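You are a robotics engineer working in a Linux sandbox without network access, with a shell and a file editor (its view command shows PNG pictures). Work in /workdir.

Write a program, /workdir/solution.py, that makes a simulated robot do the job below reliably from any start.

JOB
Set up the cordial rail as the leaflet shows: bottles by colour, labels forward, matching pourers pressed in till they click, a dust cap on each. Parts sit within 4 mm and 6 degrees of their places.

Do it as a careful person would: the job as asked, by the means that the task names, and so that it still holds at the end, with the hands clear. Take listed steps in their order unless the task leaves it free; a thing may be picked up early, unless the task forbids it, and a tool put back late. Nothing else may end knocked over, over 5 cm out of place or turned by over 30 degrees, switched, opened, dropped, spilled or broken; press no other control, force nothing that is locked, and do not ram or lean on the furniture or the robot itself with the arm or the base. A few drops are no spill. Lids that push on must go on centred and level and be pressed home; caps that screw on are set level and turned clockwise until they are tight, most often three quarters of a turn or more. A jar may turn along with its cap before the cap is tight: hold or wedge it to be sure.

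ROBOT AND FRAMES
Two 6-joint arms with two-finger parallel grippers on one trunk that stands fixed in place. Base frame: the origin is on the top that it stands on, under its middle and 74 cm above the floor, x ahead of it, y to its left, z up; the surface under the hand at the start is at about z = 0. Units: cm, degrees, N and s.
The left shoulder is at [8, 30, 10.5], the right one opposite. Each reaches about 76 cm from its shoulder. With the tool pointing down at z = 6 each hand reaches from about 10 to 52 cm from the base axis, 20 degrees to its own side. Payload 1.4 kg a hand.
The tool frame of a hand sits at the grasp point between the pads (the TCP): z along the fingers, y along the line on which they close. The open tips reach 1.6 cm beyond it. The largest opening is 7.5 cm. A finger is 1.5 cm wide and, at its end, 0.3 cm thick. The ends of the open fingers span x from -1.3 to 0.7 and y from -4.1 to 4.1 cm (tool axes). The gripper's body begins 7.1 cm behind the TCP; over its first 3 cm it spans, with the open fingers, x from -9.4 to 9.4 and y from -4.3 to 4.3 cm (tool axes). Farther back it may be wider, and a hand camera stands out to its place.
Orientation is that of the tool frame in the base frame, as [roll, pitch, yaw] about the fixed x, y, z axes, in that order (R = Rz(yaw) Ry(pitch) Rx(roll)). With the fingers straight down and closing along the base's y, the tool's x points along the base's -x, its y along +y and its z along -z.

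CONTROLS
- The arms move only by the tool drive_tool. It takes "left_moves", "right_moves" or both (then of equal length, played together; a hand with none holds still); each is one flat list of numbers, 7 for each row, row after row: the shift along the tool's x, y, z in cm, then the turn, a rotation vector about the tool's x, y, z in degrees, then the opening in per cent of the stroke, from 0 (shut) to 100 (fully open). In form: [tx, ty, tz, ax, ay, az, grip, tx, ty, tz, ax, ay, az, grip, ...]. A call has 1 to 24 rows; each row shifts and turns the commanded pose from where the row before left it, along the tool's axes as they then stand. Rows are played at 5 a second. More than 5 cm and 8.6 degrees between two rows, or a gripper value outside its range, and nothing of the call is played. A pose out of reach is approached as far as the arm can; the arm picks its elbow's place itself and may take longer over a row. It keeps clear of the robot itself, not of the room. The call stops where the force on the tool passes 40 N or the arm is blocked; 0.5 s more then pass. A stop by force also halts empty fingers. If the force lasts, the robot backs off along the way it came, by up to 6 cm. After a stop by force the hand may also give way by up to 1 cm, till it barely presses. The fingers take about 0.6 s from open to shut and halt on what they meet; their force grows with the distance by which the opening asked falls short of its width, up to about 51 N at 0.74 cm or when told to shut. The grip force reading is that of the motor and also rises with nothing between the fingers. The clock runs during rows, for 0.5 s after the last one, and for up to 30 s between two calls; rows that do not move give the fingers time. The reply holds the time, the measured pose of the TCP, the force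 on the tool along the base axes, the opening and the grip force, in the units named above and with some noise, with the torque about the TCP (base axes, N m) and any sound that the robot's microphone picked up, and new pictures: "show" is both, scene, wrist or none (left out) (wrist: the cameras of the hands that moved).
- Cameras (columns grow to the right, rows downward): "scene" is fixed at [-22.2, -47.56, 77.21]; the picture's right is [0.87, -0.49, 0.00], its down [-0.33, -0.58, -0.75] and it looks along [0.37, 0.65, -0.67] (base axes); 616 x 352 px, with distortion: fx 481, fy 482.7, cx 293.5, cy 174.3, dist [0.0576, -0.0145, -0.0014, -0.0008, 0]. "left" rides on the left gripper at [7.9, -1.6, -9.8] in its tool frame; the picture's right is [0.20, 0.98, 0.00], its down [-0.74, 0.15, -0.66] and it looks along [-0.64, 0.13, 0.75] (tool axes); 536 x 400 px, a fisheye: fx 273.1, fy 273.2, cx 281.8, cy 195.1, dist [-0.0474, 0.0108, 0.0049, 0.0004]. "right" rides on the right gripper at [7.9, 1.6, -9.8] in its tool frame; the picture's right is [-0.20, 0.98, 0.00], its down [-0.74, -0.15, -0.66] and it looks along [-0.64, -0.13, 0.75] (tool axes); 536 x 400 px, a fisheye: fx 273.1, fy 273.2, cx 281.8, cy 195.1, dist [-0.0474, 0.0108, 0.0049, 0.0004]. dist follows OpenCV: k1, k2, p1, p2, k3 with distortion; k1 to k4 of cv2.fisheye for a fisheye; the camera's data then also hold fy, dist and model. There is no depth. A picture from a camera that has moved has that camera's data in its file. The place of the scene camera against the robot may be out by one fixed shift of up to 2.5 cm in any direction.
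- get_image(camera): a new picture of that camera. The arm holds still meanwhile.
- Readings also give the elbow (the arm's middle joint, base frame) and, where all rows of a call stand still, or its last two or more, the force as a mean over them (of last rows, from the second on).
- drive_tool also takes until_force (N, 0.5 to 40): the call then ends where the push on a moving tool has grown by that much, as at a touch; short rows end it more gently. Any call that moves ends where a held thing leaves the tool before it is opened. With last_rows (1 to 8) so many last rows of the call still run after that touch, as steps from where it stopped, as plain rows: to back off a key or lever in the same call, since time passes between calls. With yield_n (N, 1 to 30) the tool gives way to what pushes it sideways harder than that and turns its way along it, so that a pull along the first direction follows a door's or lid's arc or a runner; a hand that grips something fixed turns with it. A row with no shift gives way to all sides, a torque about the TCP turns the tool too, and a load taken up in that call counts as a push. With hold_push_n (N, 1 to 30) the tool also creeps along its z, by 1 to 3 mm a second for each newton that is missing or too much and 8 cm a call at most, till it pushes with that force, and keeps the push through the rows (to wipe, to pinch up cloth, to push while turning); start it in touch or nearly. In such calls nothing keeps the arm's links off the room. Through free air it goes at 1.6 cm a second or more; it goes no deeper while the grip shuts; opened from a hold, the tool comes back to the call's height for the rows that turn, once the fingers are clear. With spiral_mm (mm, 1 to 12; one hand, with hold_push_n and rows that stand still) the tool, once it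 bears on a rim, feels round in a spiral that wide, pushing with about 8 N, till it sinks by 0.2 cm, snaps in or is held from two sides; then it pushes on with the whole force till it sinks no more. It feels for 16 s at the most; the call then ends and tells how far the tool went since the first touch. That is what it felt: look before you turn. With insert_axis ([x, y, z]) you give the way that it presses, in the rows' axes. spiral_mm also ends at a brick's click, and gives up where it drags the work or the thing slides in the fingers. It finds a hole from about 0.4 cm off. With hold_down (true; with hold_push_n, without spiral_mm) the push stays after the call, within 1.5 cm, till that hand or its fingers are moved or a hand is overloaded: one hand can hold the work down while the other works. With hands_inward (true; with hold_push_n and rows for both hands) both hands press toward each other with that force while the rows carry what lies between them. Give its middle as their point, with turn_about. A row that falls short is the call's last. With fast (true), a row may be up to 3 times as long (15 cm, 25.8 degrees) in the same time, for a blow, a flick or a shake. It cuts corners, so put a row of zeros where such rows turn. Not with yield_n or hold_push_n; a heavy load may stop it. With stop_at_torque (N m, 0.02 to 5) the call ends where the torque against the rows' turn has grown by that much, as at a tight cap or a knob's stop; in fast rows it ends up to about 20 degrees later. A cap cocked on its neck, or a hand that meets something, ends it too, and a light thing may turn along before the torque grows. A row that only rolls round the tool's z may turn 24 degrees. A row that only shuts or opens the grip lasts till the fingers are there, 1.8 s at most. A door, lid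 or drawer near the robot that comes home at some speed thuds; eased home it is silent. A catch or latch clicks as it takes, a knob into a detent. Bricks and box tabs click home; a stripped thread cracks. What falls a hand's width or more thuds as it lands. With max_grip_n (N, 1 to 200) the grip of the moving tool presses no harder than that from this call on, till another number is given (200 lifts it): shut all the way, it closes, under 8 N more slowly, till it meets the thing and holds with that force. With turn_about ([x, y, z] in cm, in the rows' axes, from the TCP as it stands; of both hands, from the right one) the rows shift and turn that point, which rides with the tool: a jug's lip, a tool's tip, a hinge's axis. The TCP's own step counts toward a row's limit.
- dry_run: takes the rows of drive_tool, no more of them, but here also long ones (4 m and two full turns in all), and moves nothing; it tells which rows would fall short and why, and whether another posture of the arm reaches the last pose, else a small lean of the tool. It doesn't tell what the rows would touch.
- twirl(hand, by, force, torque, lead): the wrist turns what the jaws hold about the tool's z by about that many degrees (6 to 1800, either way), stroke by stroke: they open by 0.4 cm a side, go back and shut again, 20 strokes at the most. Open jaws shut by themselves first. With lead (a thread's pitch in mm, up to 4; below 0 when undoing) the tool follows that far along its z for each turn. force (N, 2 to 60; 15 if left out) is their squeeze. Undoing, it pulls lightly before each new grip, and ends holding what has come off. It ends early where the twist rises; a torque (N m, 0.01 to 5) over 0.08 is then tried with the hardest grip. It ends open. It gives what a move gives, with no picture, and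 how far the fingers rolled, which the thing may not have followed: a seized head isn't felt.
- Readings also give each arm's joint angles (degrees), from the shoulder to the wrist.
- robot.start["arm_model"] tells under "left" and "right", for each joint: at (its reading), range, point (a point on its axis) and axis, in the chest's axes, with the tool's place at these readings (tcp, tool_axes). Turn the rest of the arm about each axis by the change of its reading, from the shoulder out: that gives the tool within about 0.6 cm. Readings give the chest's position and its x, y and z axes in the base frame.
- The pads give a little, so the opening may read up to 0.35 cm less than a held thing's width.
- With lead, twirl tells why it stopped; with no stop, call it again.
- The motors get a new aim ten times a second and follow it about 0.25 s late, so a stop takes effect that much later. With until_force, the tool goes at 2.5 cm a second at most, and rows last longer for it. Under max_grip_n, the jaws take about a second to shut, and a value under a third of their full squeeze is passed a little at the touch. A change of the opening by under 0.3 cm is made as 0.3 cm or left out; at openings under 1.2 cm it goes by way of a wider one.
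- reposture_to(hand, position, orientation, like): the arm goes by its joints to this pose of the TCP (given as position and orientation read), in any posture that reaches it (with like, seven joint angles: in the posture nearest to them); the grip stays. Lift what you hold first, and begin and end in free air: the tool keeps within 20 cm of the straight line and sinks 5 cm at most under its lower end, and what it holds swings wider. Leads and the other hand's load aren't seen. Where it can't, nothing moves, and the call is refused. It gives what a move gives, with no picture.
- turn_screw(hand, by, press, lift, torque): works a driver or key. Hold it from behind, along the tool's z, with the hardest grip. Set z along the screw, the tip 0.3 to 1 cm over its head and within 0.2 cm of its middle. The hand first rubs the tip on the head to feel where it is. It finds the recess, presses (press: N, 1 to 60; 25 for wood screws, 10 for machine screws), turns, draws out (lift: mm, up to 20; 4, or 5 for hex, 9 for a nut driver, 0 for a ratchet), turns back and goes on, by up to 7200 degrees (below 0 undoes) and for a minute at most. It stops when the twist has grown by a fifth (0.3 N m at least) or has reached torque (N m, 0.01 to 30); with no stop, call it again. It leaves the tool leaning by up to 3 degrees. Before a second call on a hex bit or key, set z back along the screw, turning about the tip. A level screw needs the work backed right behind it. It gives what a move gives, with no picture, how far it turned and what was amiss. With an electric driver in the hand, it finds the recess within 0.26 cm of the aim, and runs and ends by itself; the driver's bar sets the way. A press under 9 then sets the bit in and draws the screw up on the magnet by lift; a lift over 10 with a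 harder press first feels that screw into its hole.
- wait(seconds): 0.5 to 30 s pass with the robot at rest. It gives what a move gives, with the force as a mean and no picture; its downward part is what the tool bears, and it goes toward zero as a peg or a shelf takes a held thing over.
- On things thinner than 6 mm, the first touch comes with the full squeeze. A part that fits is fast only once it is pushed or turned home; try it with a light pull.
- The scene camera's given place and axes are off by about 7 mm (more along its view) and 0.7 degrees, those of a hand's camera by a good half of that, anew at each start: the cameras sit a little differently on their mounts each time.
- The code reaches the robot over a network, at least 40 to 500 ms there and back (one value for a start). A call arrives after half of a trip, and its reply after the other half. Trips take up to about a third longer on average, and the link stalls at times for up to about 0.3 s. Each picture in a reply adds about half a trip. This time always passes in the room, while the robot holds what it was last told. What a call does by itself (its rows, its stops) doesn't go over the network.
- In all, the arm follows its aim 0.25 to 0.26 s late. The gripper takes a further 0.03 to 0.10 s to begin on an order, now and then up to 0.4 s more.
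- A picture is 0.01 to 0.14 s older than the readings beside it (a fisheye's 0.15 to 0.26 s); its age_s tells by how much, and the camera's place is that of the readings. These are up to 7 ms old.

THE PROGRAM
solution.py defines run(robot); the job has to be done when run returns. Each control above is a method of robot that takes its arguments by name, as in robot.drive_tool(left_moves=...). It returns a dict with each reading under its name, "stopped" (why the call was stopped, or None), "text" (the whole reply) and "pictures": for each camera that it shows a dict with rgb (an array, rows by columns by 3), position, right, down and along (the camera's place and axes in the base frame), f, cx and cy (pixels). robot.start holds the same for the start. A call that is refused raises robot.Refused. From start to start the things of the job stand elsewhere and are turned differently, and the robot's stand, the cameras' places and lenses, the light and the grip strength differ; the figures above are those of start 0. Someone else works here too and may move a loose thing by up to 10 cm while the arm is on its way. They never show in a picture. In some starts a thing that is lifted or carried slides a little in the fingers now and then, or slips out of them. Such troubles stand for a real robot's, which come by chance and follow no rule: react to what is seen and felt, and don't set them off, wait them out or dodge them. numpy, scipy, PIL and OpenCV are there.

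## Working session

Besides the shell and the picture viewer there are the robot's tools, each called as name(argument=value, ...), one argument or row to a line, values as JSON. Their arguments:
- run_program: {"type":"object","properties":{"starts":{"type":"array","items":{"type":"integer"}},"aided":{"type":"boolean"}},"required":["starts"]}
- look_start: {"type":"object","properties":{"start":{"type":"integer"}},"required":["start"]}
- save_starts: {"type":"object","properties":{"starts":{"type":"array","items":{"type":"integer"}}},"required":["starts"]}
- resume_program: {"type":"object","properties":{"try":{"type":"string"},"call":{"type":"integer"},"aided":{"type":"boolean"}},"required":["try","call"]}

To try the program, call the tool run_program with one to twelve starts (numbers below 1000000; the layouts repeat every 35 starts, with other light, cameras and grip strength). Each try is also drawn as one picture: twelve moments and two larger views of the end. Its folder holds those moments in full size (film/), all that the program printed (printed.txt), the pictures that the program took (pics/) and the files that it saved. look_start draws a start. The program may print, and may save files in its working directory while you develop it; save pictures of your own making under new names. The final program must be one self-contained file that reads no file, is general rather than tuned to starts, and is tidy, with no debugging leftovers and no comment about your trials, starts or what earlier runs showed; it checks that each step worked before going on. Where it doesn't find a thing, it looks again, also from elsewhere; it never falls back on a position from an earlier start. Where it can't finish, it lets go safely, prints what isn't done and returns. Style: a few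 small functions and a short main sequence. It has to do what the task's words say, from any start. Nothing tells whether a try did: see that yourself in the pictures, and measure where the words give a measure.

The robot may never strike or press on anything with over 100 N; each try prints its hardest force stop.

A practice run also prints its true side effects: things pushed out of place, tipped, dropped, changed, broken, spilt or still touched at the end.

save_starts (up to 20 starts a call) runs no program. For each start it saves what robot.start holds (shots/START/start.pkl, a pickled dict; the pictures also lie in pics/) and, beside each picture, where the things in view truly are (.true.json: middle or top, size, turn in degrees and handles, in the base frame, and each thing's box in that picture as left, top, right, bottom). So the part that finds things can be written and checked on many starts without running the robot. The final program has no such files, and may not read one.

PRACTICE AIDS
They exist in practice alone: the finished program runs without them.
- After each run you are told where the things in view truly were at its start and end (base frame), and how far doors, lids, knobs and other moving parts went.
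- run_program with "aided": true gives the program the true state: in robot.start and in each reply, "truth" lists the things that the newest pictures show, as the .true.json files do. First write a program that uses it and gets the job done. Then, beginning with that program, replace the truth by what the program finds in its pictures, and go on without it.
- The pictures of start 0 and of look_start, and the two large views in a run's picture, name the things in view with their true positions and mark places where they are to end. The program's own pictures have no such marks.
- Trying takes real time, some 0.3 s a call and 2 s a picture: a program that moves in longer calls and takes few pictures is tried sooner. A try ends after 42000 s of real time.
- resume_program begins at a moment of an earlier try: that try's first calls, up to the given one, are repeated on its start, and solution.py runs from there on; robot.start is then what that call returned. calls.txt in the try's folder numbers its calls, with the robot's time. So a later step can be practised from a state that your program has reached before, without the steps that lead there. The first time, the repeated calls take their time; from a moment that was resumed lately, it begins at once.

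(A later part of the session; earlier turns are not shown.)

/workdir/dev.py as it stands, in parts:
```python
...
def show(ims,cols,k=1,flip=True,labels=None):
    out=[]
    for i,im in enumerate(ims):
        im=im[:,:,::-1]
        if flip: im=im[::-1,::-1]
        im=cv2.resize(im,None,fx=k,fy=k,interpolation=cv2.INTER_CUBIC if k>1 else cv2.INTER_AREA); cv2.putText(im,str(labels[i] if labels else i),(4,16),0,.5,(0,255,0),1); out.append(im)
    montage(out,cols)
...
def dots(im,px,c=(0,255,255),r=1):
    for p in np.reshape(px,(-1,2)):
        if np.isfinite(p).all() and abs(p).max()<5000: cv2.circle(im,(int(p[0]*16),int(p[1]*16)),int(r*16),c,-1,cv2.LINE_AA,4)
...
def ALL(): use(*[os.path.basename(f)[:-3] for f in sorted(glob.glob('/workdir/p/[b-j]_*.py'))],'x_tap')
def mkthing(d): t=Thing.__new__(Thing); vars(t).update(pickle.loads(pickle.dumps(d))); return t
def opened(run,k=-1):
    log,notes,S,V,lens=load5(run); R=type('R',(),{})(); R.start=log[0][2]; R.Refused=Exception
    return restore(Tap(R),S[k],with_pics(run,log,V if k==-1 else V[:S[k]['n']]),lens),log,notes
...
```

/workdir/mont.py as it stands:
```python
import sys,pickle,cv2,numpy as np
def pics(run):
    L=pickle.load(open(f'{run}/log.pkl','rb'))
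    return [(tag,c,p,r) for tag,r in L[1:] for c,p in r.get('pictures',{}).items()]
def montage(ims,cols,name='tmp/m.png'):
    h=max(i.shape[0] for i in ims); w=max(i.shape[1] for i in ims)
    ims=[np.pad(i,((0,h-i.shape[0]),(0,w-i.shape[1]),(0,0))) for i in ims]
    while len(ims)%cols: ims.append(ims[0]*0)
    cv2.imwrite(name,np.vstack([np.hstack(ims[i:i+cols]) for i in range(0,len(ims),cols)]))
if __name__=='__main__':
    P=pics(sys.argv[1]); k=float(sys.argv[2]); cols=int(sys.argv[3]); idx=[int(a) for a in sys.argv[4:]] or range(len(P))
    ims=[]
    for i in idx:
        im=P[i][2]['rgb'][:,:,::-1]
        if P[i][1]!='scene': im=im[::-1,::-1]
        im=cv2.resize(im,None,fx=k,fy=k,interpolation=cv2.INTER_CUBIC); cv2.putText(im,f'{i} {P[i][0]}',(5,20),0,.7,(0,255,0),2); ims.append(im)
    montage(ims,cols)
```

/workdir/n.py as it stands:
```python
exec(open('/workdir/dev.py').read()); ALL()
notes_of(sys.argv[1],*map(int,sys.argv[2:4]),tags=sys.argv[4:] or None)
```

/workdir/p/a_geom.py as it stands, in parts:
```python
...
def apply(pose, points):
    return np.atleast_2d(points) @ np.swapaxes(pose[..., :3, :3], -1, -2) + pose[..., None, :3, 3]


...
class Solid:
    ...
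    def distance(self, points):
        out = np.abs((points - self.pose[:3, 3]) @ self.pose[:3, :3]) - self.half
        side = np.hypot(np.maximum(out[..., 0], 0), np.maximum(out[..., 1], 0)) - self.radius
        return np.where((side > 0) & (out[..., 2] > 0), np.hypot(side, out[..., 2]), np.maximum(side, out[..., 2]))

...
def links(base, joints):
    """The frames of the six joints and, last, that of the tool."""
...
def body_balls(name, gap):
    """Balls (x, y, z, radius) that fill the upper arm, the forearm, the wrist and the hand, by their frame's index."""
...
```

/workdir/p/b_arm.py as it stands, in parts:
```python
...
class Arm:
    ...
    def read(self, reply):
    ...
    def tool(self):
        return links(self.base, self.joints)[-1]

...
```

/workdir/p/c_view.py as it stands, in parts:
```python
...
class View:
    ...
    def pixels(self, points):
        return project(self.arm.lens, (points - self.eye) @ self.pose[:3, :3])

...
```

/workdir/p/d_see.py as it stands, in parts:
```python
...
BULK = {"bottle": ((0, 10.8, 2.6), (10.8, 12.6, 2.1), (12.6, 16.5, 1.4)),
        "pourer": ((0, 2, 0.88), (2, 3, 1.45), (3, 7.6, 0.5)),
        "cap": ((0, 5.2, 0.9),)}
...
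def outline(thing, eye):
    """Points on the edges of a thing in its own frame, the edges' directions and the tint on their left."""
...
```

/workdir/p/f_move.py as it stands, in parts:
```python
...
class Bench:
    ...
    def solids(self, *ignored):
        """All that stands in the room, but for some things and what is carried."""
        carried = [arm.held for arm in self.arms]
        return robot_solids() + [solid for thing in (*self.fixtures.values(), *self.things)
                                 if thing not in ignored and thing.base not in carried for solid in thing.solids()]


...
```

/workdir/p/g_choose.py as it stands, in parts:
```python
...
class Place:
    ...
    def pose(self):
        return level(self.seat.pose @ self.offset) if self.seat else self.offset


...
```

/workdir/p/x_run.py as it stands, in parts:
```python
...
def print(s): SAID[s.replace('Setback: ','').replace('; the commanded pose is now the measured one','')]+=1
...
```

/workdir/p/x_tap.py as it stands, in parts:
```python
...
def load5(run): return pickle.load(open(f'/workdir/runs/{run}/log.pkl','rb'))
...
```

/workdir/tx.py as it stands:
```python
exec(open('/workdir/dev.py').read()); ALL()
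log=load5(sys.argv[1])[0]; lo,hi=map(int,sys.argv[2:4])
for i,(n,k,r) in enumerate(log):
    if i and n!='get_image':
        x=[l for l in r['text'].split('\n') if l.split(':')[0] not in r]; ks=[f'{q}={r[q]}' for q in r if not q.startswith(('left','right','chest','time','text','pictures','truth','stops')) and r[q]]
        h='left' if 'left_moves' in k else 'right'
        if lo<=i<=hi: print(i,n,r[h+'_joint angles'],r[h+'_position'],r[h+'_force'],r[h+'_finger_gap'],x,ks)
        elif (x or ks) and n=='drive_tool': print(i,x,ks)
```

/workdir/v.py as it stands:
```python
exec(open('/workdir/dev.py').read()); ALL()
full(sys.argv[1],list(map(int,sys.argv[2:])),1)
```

```bash
cd /workdir && export OMP_NUM_THREADS=1 && python3 tx.py 024_start12 1424 1435 | grep -E '^14(2|3)' | cut -c1-200 | head -14; python3 v.py 024_start12 312 317 318 325 326 342
```

```text
1425 drive_tool [-37.8, -3.5, 0.0, 141.3, 52.9, 53.3, 34.0] [24.44, -29.25, 4.48] [-3.7, -6.3, 9.5] 3.6 [] []
1426 drive_tool [-37.2, -3.4, 0.0, 141.4, 52.6, 53.4, 34.5] [24.55, -29.11, 4.41] [-4.0, -8.5, 13.7] 3.59 [] []
1427 drive_tool [-37.2, -3.4, 0.0, 142.1, 51.6, 52.4, 34.8] [24.6, -28.88, 4.3] [-5.8, -11.3, 17.6] 3.6 [] []
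1428 drive_tool [-37.0, -3.1, 0.0, 142.5, 51.0, 51.5, 35.3] [24.7, -28.65, 4.31] [-7.2, -13.6, 20.7] 3.6 [] []
1429 drive_tool [-37.0, -3.0, 0.0, 142.5, 51.0, 51.5, 35.3] [24.71, -28.64, 4.29] [-7.1, -12.7, 19.8] 3.6 [] []
1430 drive_tool [-37.0, -3.0, 0.0, 142.5, 51.0, 51.5, 35.4] [24.72, -28.63, 4.29] [-7.3, -12.8, 20.0] 3.6 [] []
1431 drive_tool [-36.9, -3.1, 0.0, 142.5, 51.0, 51.5, 35.8] [24.73, -28.61, 4.3] [-7.1, -13.5, 19.5] 3.59 [] []
1432 drive_tool [-36.9, -3.1, 0.0, 142.5, 51.0, 51.5, 35.8] [24.74, -28.6, 4.31] [-6.4, -12.6, 19.1] 3.59 [] []
1433 drive_tool [-36.8, -3.0, 0.0, 142.5, 50.9, 51.4, 35.3] [24.73, -28.6, 4.29] [-6.3, -12.1, 18.1] 3.6 [] []
1434 drive_tool [-36.8, -3.0, 0.0, 142.5, 50.9, 51.4, 35.2] [24.73, -28.6, 4.29] [-6.4, -11.3, 19.3] 3.6 [] []
1435 drive_tool [-36.3, -3.0, 0.0, 142.5, 50.3, 50.6, 35.2] [24.97, -28.43, 4.36] [-4.0, -9.4, 18.7] 2.98 [] []
```

View /workdir/tmp/m.png

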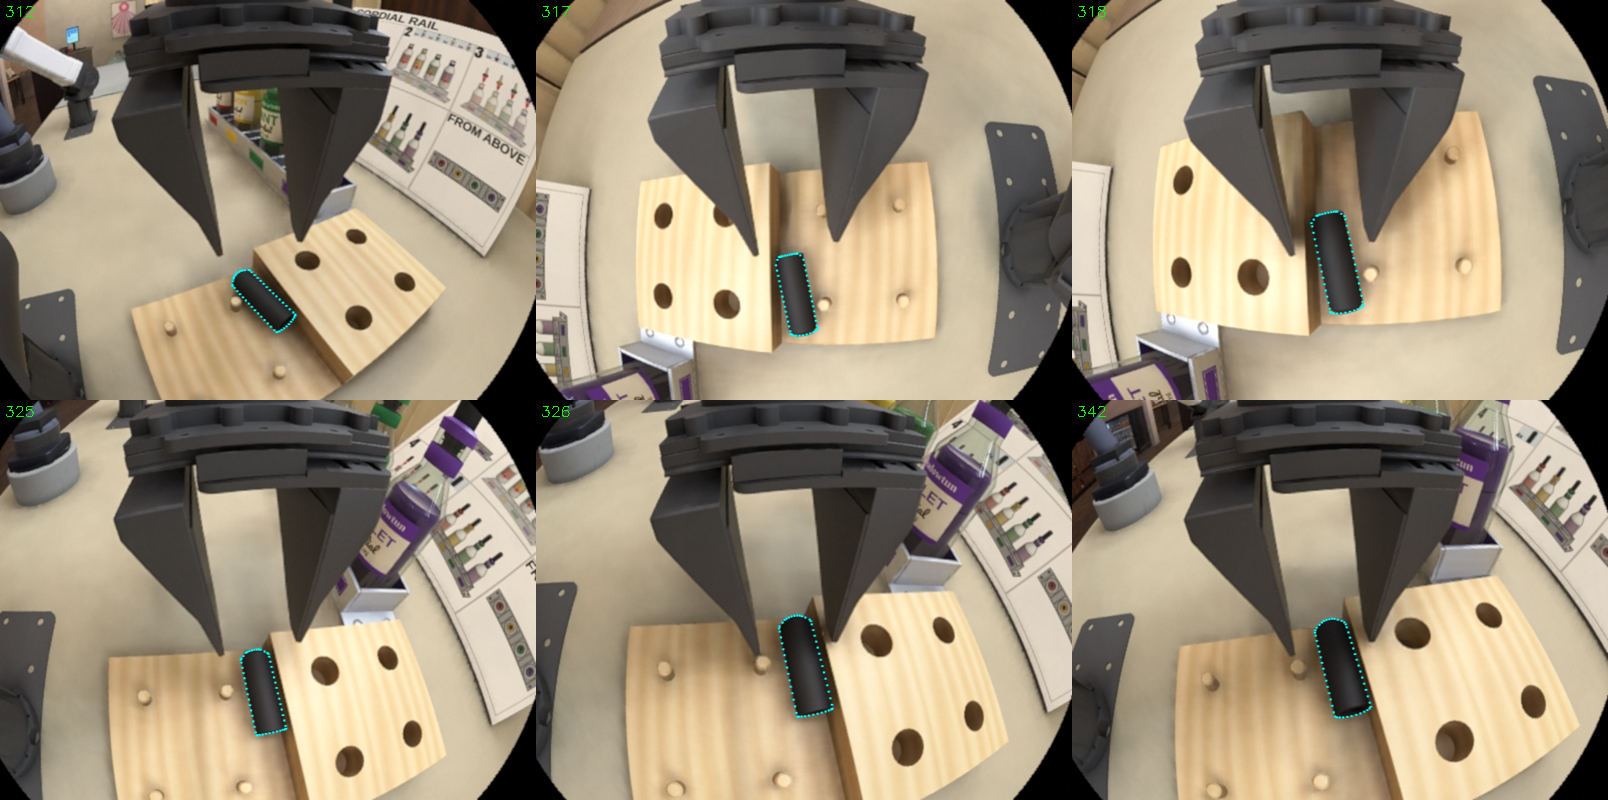

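```bash
cd /workdir && export OMP_NUM_THREADS=1 && cat > w.py <<'E'
# w.py RUN views... : full views with the model of all things as they were at the last state before
exec(open('/workdir/dev.py').read()); ALL()
run=sys.argv[1]; vis=list(map(int,sys.argv[2:])); B,log,notes=opened(run); S=load5(run)[2]; ims=[]
for vi in vis:
    v=B.views[vi]; s=[s for s in S if s['n']<=vi][-1]; im=v.rgb.copy()
    for d in s['fix']+s['things']:
        t=mkthing(d)
        if t.kind in BULK: P=apply(t.pose,outline(t,v.eye)[0])
        else: P=np.vstack([apply(so.pose,np.linspace(a,b,40)*so.half) for so in t.solids()[:2] for a,b in combinations(product((-1,1),repeat=3),2) if sum(np.array(a)!=b)==1])
        dots(im,v.pixels(P[(P-v.eye)@v.pose[:3,2]>0]),r=.4)
    ims.append(im)
show(ims,3,1,labels=vis)
E
python3 n.py 024_start4 880 1145 examine move gripped setback held slid| cut -c1-170 | head -60; python3 - <<'E'
exec(open('/workdir/dev.py').read()); ALL()
for run in ('024_start12','024_start4'):
    log=load5(run)[0]; T=[]
    for i,(_,_,r) in enumerate(log):
        for t in r.get('truth',[]):
            if 'centre' in t and ('holder' in t['name'] or (run[-1]=='4' and 'cap' in t['name'] and t['centre'][2]<4)) and not any(u['name']==t['name'] and norm(np.subtract(u['centre'],t['centre']))<.25 for u in T): T.append(t); print(run,i,t['name'],t['centre'],t['yaw'],t['tilt'])
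E
python3 w.py 024_start12 312 318 326
```

```text
880 examine purple pourer v205 1 | true [25.4, 0.5, 1.5] t90 y30 err [-2.22 11.29 -0.1 ] tilt 88.5
880 move purple pourer 5.27 left 0 70 True
890 setback  the purple pourer is no longer where it was
895 examine purple pourer v209 1 | true [25.4, 0.5, 1.5] t90 y30 err [ 0.37 -0.36 -0.01] tilt 90.0
898 examine purple pourer v210 1 | true [25.4, 0.5, 1.5] t90 y30 err [0.12 0.08 0.  ] tilt 90.2
901 examine purple pourer v211 1 | true [25.4, 0.5, 1.5] t90 y30 err [ 0.19 -0.18 -0.06] tilt 89.7
904 examine purple pourer v212 1 | true [25.4, 0.5, 1.5] t90 y30 err [ 0.07  0.22 -0.1 ] tilt 90.3
904 move purple pourer 6.20 left 0 100 True
909 setback  the cap is no longer where it was
915 examine cap v215 1 | true [25.2, -43.8, 0.9] t90 y165 err [-0.   -0.3  -0.07] tilt 90.3
921 examine cap v216 1 | true [25.2, -43.8, 0.9] t90 y165 err [-0.22 -0.2   0.1 ] tilt 89.2
925 examine purple pourer v217 1 | true [25.4, 0.5, 1.5] t90 y30 err [-0.12 -0.13  0.16] tilt 87.9
929 examine purple pourer v218 1 | true [25.4, 0.5, 1.5] t90 y30 err [-0.09 -0.1   0.12] tilt 87.8
929 move purple pourer 5.83 left 0 90 True
957 gripped purple pourer 0.86
959 held purple pourer v224 [0.66] 0.86 | true [25.4, 0.7, 5.0] t91 y29 err [ 0.14 -0.24  0.23] tilt 91.3
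968 held purple pourer v228 [0.82 0.61] 0.86 | true [35.5, -17.9, 22.2] t2 y36 err [0.27 0.01 0.21] tilt 2.3
972 held purple pourer v230 [0.79 0.58] 0.86 | true [35.7, -17.8, 21.8] t1 y36 err [0.31 0.01 0.19] tilt 0.4
982 held purple pourer v232 [0.8  0.58] 0.86 | true [35.9, -17.9, 19.0] t1 y35 err [ 0.4  -0.08  0.24] tilt 1.4
1025 gripped purple pourer 0.90
1050 examine cap v243 1 | true [20.9, -44.9, 2.6] t0 y157 err [-0.13 -0.52  0.03] tilt 0.0
1054 examine cap v244 1 | true [20.9, -44.9, 2.6] t0 y157 err [-0.13 -0.5   0.05] tilt 0.0
1054 move cap 3.31 right 0 40 True
1074 gripped cap 1.57
1076 held cap v250 [0.87] 1.57 | true [20.7, -44.8, 8.2] t1 y158 err [ 0.05 -0.56  0.21] tilt 4.1
1086 held cap v254 [0.52 0.93] 1.57 | true [36.3, -18.2, 26.6] t3 y-80 err [ 0.06 -0.05  0.1 ] tilt 3.5
1090 held cap v256 [0.54 0.92] 1.57 | true [35.8, -17.7, 26.1] t1 y-76 err [ 0.04 -0.07 -0.01] tilt 0.3
1107 held cap v258 [0.71 0.75] 1.76 | true [36.1, -17.7, 21.8] t2 y-76 err [0.1  0.07 0.01] tilt 1.2
1139 examine cap v262 1 | true [22.8, -28.8, 1.7] t90 y100 err [ 0.14 -0.35  0.02] tilt 84.2
1142 examine cap v263 1 | true [22.8, -28.8, 1.7] t90 y100 err [ 0.21 -0.09  0.13] tilt 88.3
1142 move cap 11.89 left 0 100 True
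024_start12 0 pourer holder [25.9, -29.7, 1.5] -88.0 0
024_start12 1539 pourer holder [26.2, -29.6, 1.5] -88.0 0
024_start4 0 black dust cap [25.7, -29.7, 3.4] -90.0 0
024_start4 0 black dust cap [20.9, -44.9, 2.6] 157.0 0
024_start4 0 black dust cap [20.3, -26.9, 3.4] -150.0 0
024_start4 0 black dust cap [22.2, -37.9, 3.4] 27.0 0
024_start4 0 pourer holder [29.2, -32.8, 1.5] -90.0 0
024_start4 838 black dust cap [22.4, -38.1, 3.4] 27.0 0
024_start4 840 black dust cap [20.3, -27.2, 3.4] -149.0 0
024_start4 841 black dust cap [25.8, -30.0, 3.4] -89.0 0
024_start4 843 black dust cap [26.3, -30.9, 3.7] -85.0 3
024_start4 843 black dust cap [20.5, -27.8, 3.6] -146.0 18
024_start4 843 black dust cap [23.7, -39.2, 3.7] 32.0 5
024_start4 843 pourer holder [29.9, -33.6, 1.7] -85.0 1
024_start4 844 black dust cap [19.9, -25.8, 0.9] -170.0 89
024_start4 844 black dust cap [25.5, -43.9, 0.9] 165.0 90
024_start4 844 pourer holder [30.4, -33.8, 2.7] -83.0 6
024_start4 845 black dust cap [22.8, -28.9, 1.7] 100.0 90
024_start4 845 black dust cap [25.2, -43.8, 0.9] 165.0 90
024_start4 845 pourer holder [30.2, -33.6, 1.5] -82.0 0
024_start4 1234 black dust cap [29.5, -13.5, 0.9] -23.0 90
024_start4 1546 black dust cap [22.7, -28.6, 1.7] 99.0 90
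024_start4 1546 black dust cap [19.8, -25.5, 0.9] -171.0 89
024_start4 1557 black dust cap [24.5, -54.3, 3.9] 127.0 88
024_start4 1558 black dust cap [24.5, -54.4, 3.5] 126.0 88
024_start4 1559 black dust cap [24.5, -54.4, 3.1] 126.0 88
024_start4 1560 black dust cap [24.5, -54.4, 2.6] 126.0 88
024_start4 1561 black dust cap [24.6, -54.5, 2.3] 126.0 88
024_start4 1562 black dust cap [24.5, -54.4, 2.0] 126.0 88
024_start4 1563 black dust cap [24.5, -54.5, 1.6] 126.0 88
024_start4 1564 black dust cap [24.4, -54.5, 1.3] 126.0 88
024_start4 1568 black dust cap [24.4, -54.5, 0.9] 125.0 89
```

View /workdir/tmp/m.png

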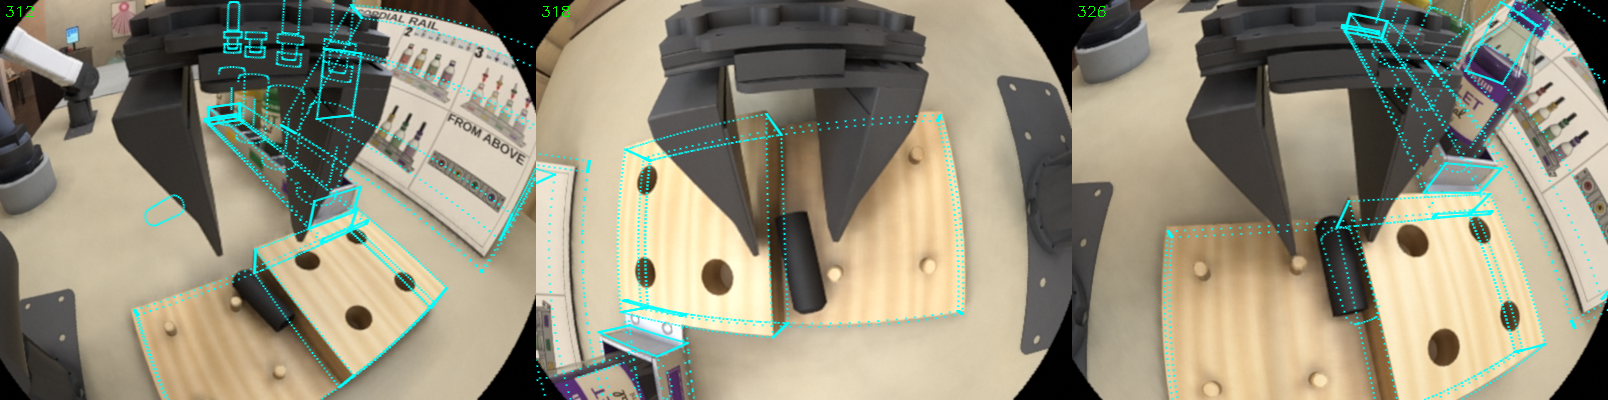

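```bash
cd /workdir && export OMP_NUM_THREADS=1 && python3 n.py 024_start4 790 880 | cut -c1-190 | head -40; python3 tx.py 024_start4 830 846 | grep -E '^8(3|4)' | cut -c1-220 | head -20
```

```text
791 refit green pourer v190 0.78 0.5650707 | true [36.1, -9.4, 18.9] t0 y-140 err [-0.22 -0.2   0.07] tilt 2.2
794 refit green pourer v191 0.75 0.4863805 | true [36.1, -9.4, 18.9] t0 y-140 err [-0.05  0.09 -0.08] tilt 1.7
800 gripped green pourer 0.86
805 press green pourer -15 True [ 0.03  0.45 -0.16] [-0.05  3.91  4.09  5.02  1.79 -0.17] 0.86
809 refit green pourer v192 0.72 0.4899841 | true [36.1, -9.3, 18.8] t0 y-143 err [-0.07  0.07 -0.06] tilt 1.7
819 inspect green bottle v194 0.84 [ 0.12 -0.15  0.51] -90.36 | true [36.1, -9.3, 8.8] t0 y-91 err [-0.01 -0.03  0.15] tilt 1.1
819 inspect green pourer v194 0.67 [0.04 0.08 0.  ] -101.33 | true [36.1, -9.3, 18.8] t0 y-143 err [0.14 0.   0.28] tilt 0.2
819 state  12 pourer 1393 194
825 examine purple pourer v195 1 | true [41.8, -39.7, 1.5] t90 y-178 err [ 0.27 -0.3  -0.31] tilt 87.7
828 examine purple pourer v196 1 | true [41.8, -39.7, 1.5] t90 y-178 err [ 0.24 -0.29 -0.3 ] tilt 88.0
828 move purple pourer 19.28 right 0 -50 False
834 refit purple pourer v198 0.77 0.4601003 | true [41.8, -39.7, 1.5] t90 y-178 err [ 0.38 -0.22 -0.27] tilt 88.6
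837 refit purple pourer v199 0.72 0.44025376 | true [41.8, -39.7, 1.5] t90 y-178 err [ 0.3  -0.22 -0.26] tilt 87.2
852 gripped purple pourer 0.90
854 held purple pourer v200 [0.5] 0.90 | true [42.3, -39.6, 5.0] t89 y-87 err [-0.42 -0.19  0.05] tilt 86.4
858 held purple pourer v201 [0.5] 0.90 | true [23.0, 11.2, 4.6] t90 y157 err [-0.63 -0.3   0.36] tilt 89.2
869 held purple pourer v202 [0.5] 0.90 | true [23.1, 11.4, 1.4] t92 y166 err [-0.63 -0.24  0.31] tilt 90.4
869 down purple pourer [ 0.06 -0.    0.28] [-0.33  1.38  0.77 -1.41 -0.47  0.4 ]
872 refit purple pourer v203 0.70 0.44117647 | true [23.1, 11.5, 1.5] t90 y155 err [-0.43  0.37  0.29] tilt 88.6
873 state  13 pourer 1481 210
876 examine purple pourer v204 1 | true [23.1, 11.5, 1.5] t90 y155 err [ 0.03  0.31 -0.07] tilt 86.7
880 examine purple pourer v205 1 | true [25.4, 0.5, 1.5] t90 y30 err [-2.22 11.29 -0.1 ] tilt 88.5
880 move purple pourer 5.27 left 0 70 True
830 drive_tool [-43.8, 4.3, 0.0, 114.7, 44.6, 54.7, 29.6] [35.71, -42.7, 10.24] [0.8, -1.6, 0.4] 2.56 [] []
832 drive_tool [-31.0, 5.2, 0.0, 121.5, 28.2, 59.4, -14.5] [38.36, -40.71, 4.99] [0.2, 0.1, 0.6] 2.56 [] []
833 reposture_to [-31.0, 5.2, 0.0, 121.5, 28.1, 59.4, -14.6] [38.38, -40.73, 4.99] [-0.5, -0.7, 1.4] 2.56 [] []
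835 drive_tool [-30.5, 5.2, 0.0, 121.5, 28.1, 59.5, -14.7] [38.46, -40.44, 5.0] [-1.1, 0.0, -0.3] 2.56 [] []
836 drive_tool [-29.0, 7.9, 0.0, 121.7, 24.7, 60.9, -10.3] [39.39, -40.04, 3.64] [-15.3, -3.7, 18.4] 2.59 [] []
838 drive_tool [-29.0, 7.9, 0.0, 121.8, 24.6, 60.9, -9.9] [39.43, -40.04, 3.65] [-8.4, -3.7, 12.6] 2.59 [] []
839 drive_tool [-28.9, 7.9, 0.0, 121.7, 24.5, 60.9, -9.9] [39.49, -40.0, 3.68] [-9.9, -2.5, 13.7] 2.59 [] []
840 drive_tool [-28.9, 8.0, 0.0, 121.7, 24.4, 60.8, -9.9] [39.54, -39.99, 3.66] [-11.7, -3.4, 17.6] 2.59 [] []
841 drive_tool [-28.9, 8.1, 0.0, 121.7, 24.2, 60.8, -9.9] [39.58, -40.0, 3.63] [-14.0, -4.6, 20.4] 2.59 [] []
842 drive_tool [-28.8, 8.3, 0.0, 121.7, 24.1, 60.9, -9.7] [39.64, -40.0, 3.52] [-16.4, -4.8, 21.7] 2.59 [] []
843 drive_tool [-27.9, 8.9, 0.0, 121.7, 21.1, 60.5, -9.7] [40.77, -39.89, 3.54] [-10.5, -3.2, 19.5] 2.59 [] []
844 drive_tool [-27.2, 9.7, 0.0, 121.6, 18.2, 60.3, -9.8] [41.76, -39.86, 3.49] [-2.8, -2.1, 8.5] 2.59 [] []
845 drive_tool [-25.9, 12.9, 0.0, 122.3, 15.4, 62.0, -10.1] [42.09, -39.61, 1.41] [-4.0, -1.8, 9.1] 2.56 [] []
846 drive_tool [-26.3, 12.8, 0.0, 122.3, 15.7, 61.6, -10.5] [42.0, -39.76, 1.5] [1.6, 0.3, -1.0] 2.56 [] []
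```

```bash
cd /workdir && export OMP_NUM_THREADS=1 && cat > cl.py <<'E'
# cl.py RUN arm calls... : least clearance of the body balls at these calls
exec(open('/workdir/dev.py').read()); ALL()
run=sys.argv[1]; calls=list(map(int,sys.argv[3:])); S=load5(run)[2]; k=[i for i,s in enumerate(S) if s['call']<=calls[0]][-1]
B,log,notes=opened(run,k); a=B.arms[sys.argv[2]=='right']; a.held=None
named=[(t.name,s) for t in [*B.fixtures.values(),*B.things] for s in t.solids()]
for c in calls:
    if a.name+'_position' not in log[c][2]: continue
    a.read(log[c][2]); F=links(a.base,a.joints); R=[]
    for i,own in body_balls(a.name,a.gap).items():
        P=apply(F[i],own[:,:3])
        for n,s in named+[('table',None)]:
            d=(s.distance(P) if s else P[:,2])-own[:,3]; R.append((round(d.min(),2),n,i,own[d.argmin()]))
    print(c,a.tool[:3,3],*[f'{r[0]} {r[1]} f{r[2]} {r[3]}' for r in sorted(R,key=lambda r:r[0])[:3]],sep=' | ')
E
python3 cl.py 024_start4 right 835 836 838 842 843 844 846 850; python3 w.py 024_start4 196 198 199
```

```text
835 | [ 38.02 -41.03   5.39] | 1.44 cap f6 [  8.7    1.75 -10.7    2.4 ] | 1.53 holder f6 [0.3  1.43 1.45 0.15] | 2.37 purple pourer f6 [ 0.3  -1.43  1.45  0.15]
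836 | [ 38.94 -40.6    4.02] | 0.18 holder f6 [0.3  1.44 1.45 0.15] | 1.02 cap f6 [  8.7    1.75 -10.7    2.4 ] | 1.21 purple pourer f6 [ 0.3  -1.44  1.45  0.15]
838 | [ 38.97 -40.6    4.03] | 0.2 holder f6 [0.3  1.44 1.45 0.15] | 1.04 cap f6 [  8.7    1.75 -10.7    2.4 ] | 1.21 purple pourer f6 [ 0.3  -1.44  1.45  0.15]
842 | [ 39.18 -40.55   3.9 ] | 0.08 holder f6 [0.3  1.44 1.45 0.15] | 1.11 cap f6 [  8.7    1.75 -10.7    2.4 ] | 1.12 purple pourer f6 [ 0.3  -1.44  1.45  0.15]
843 | [ 40.31 -40.42   3.96] | 0.68 holder f6 [0.35 1.49 0.7  0.2 ] | 1.13 purple pourer f6 [ 0.3  -1.44  1.45  0.15] | 1.23 purple pourer f6 [-0.55 -1.44  1.45  0.15]
844 | [ 41.29 -40.36   3.95] | 0.64 purple pourer f6 [ 0.3  -1.44  1.45  0.15] | 1.18 purple pourer f6 [ 0.3  -1.44  1.45  0.15] | 1.3 holder f6 [0.35 1.49 0.7  0.2 ]
846 | [ 41.55 -40.26   1.95] | -0.28 purple pourer f6 [-0.55  1.43  1.45  0.15] | 0.0 holder f6 [  8.7    1.75 -10.7    2.4 ] | 0.16 table f6 [ 0.3  -1.43  1.45  0.15]
850 | [ 41.26 -40.06   1.92] | -0.16 purple pourer f6 [-0.55 -1.43  1.45  0.15] | 0.02 holder f6 [ 0.25  1.73 -1.4   0.45] | 0.1 table f6 [ 0.3  -1.43  1.45  0.15]
```

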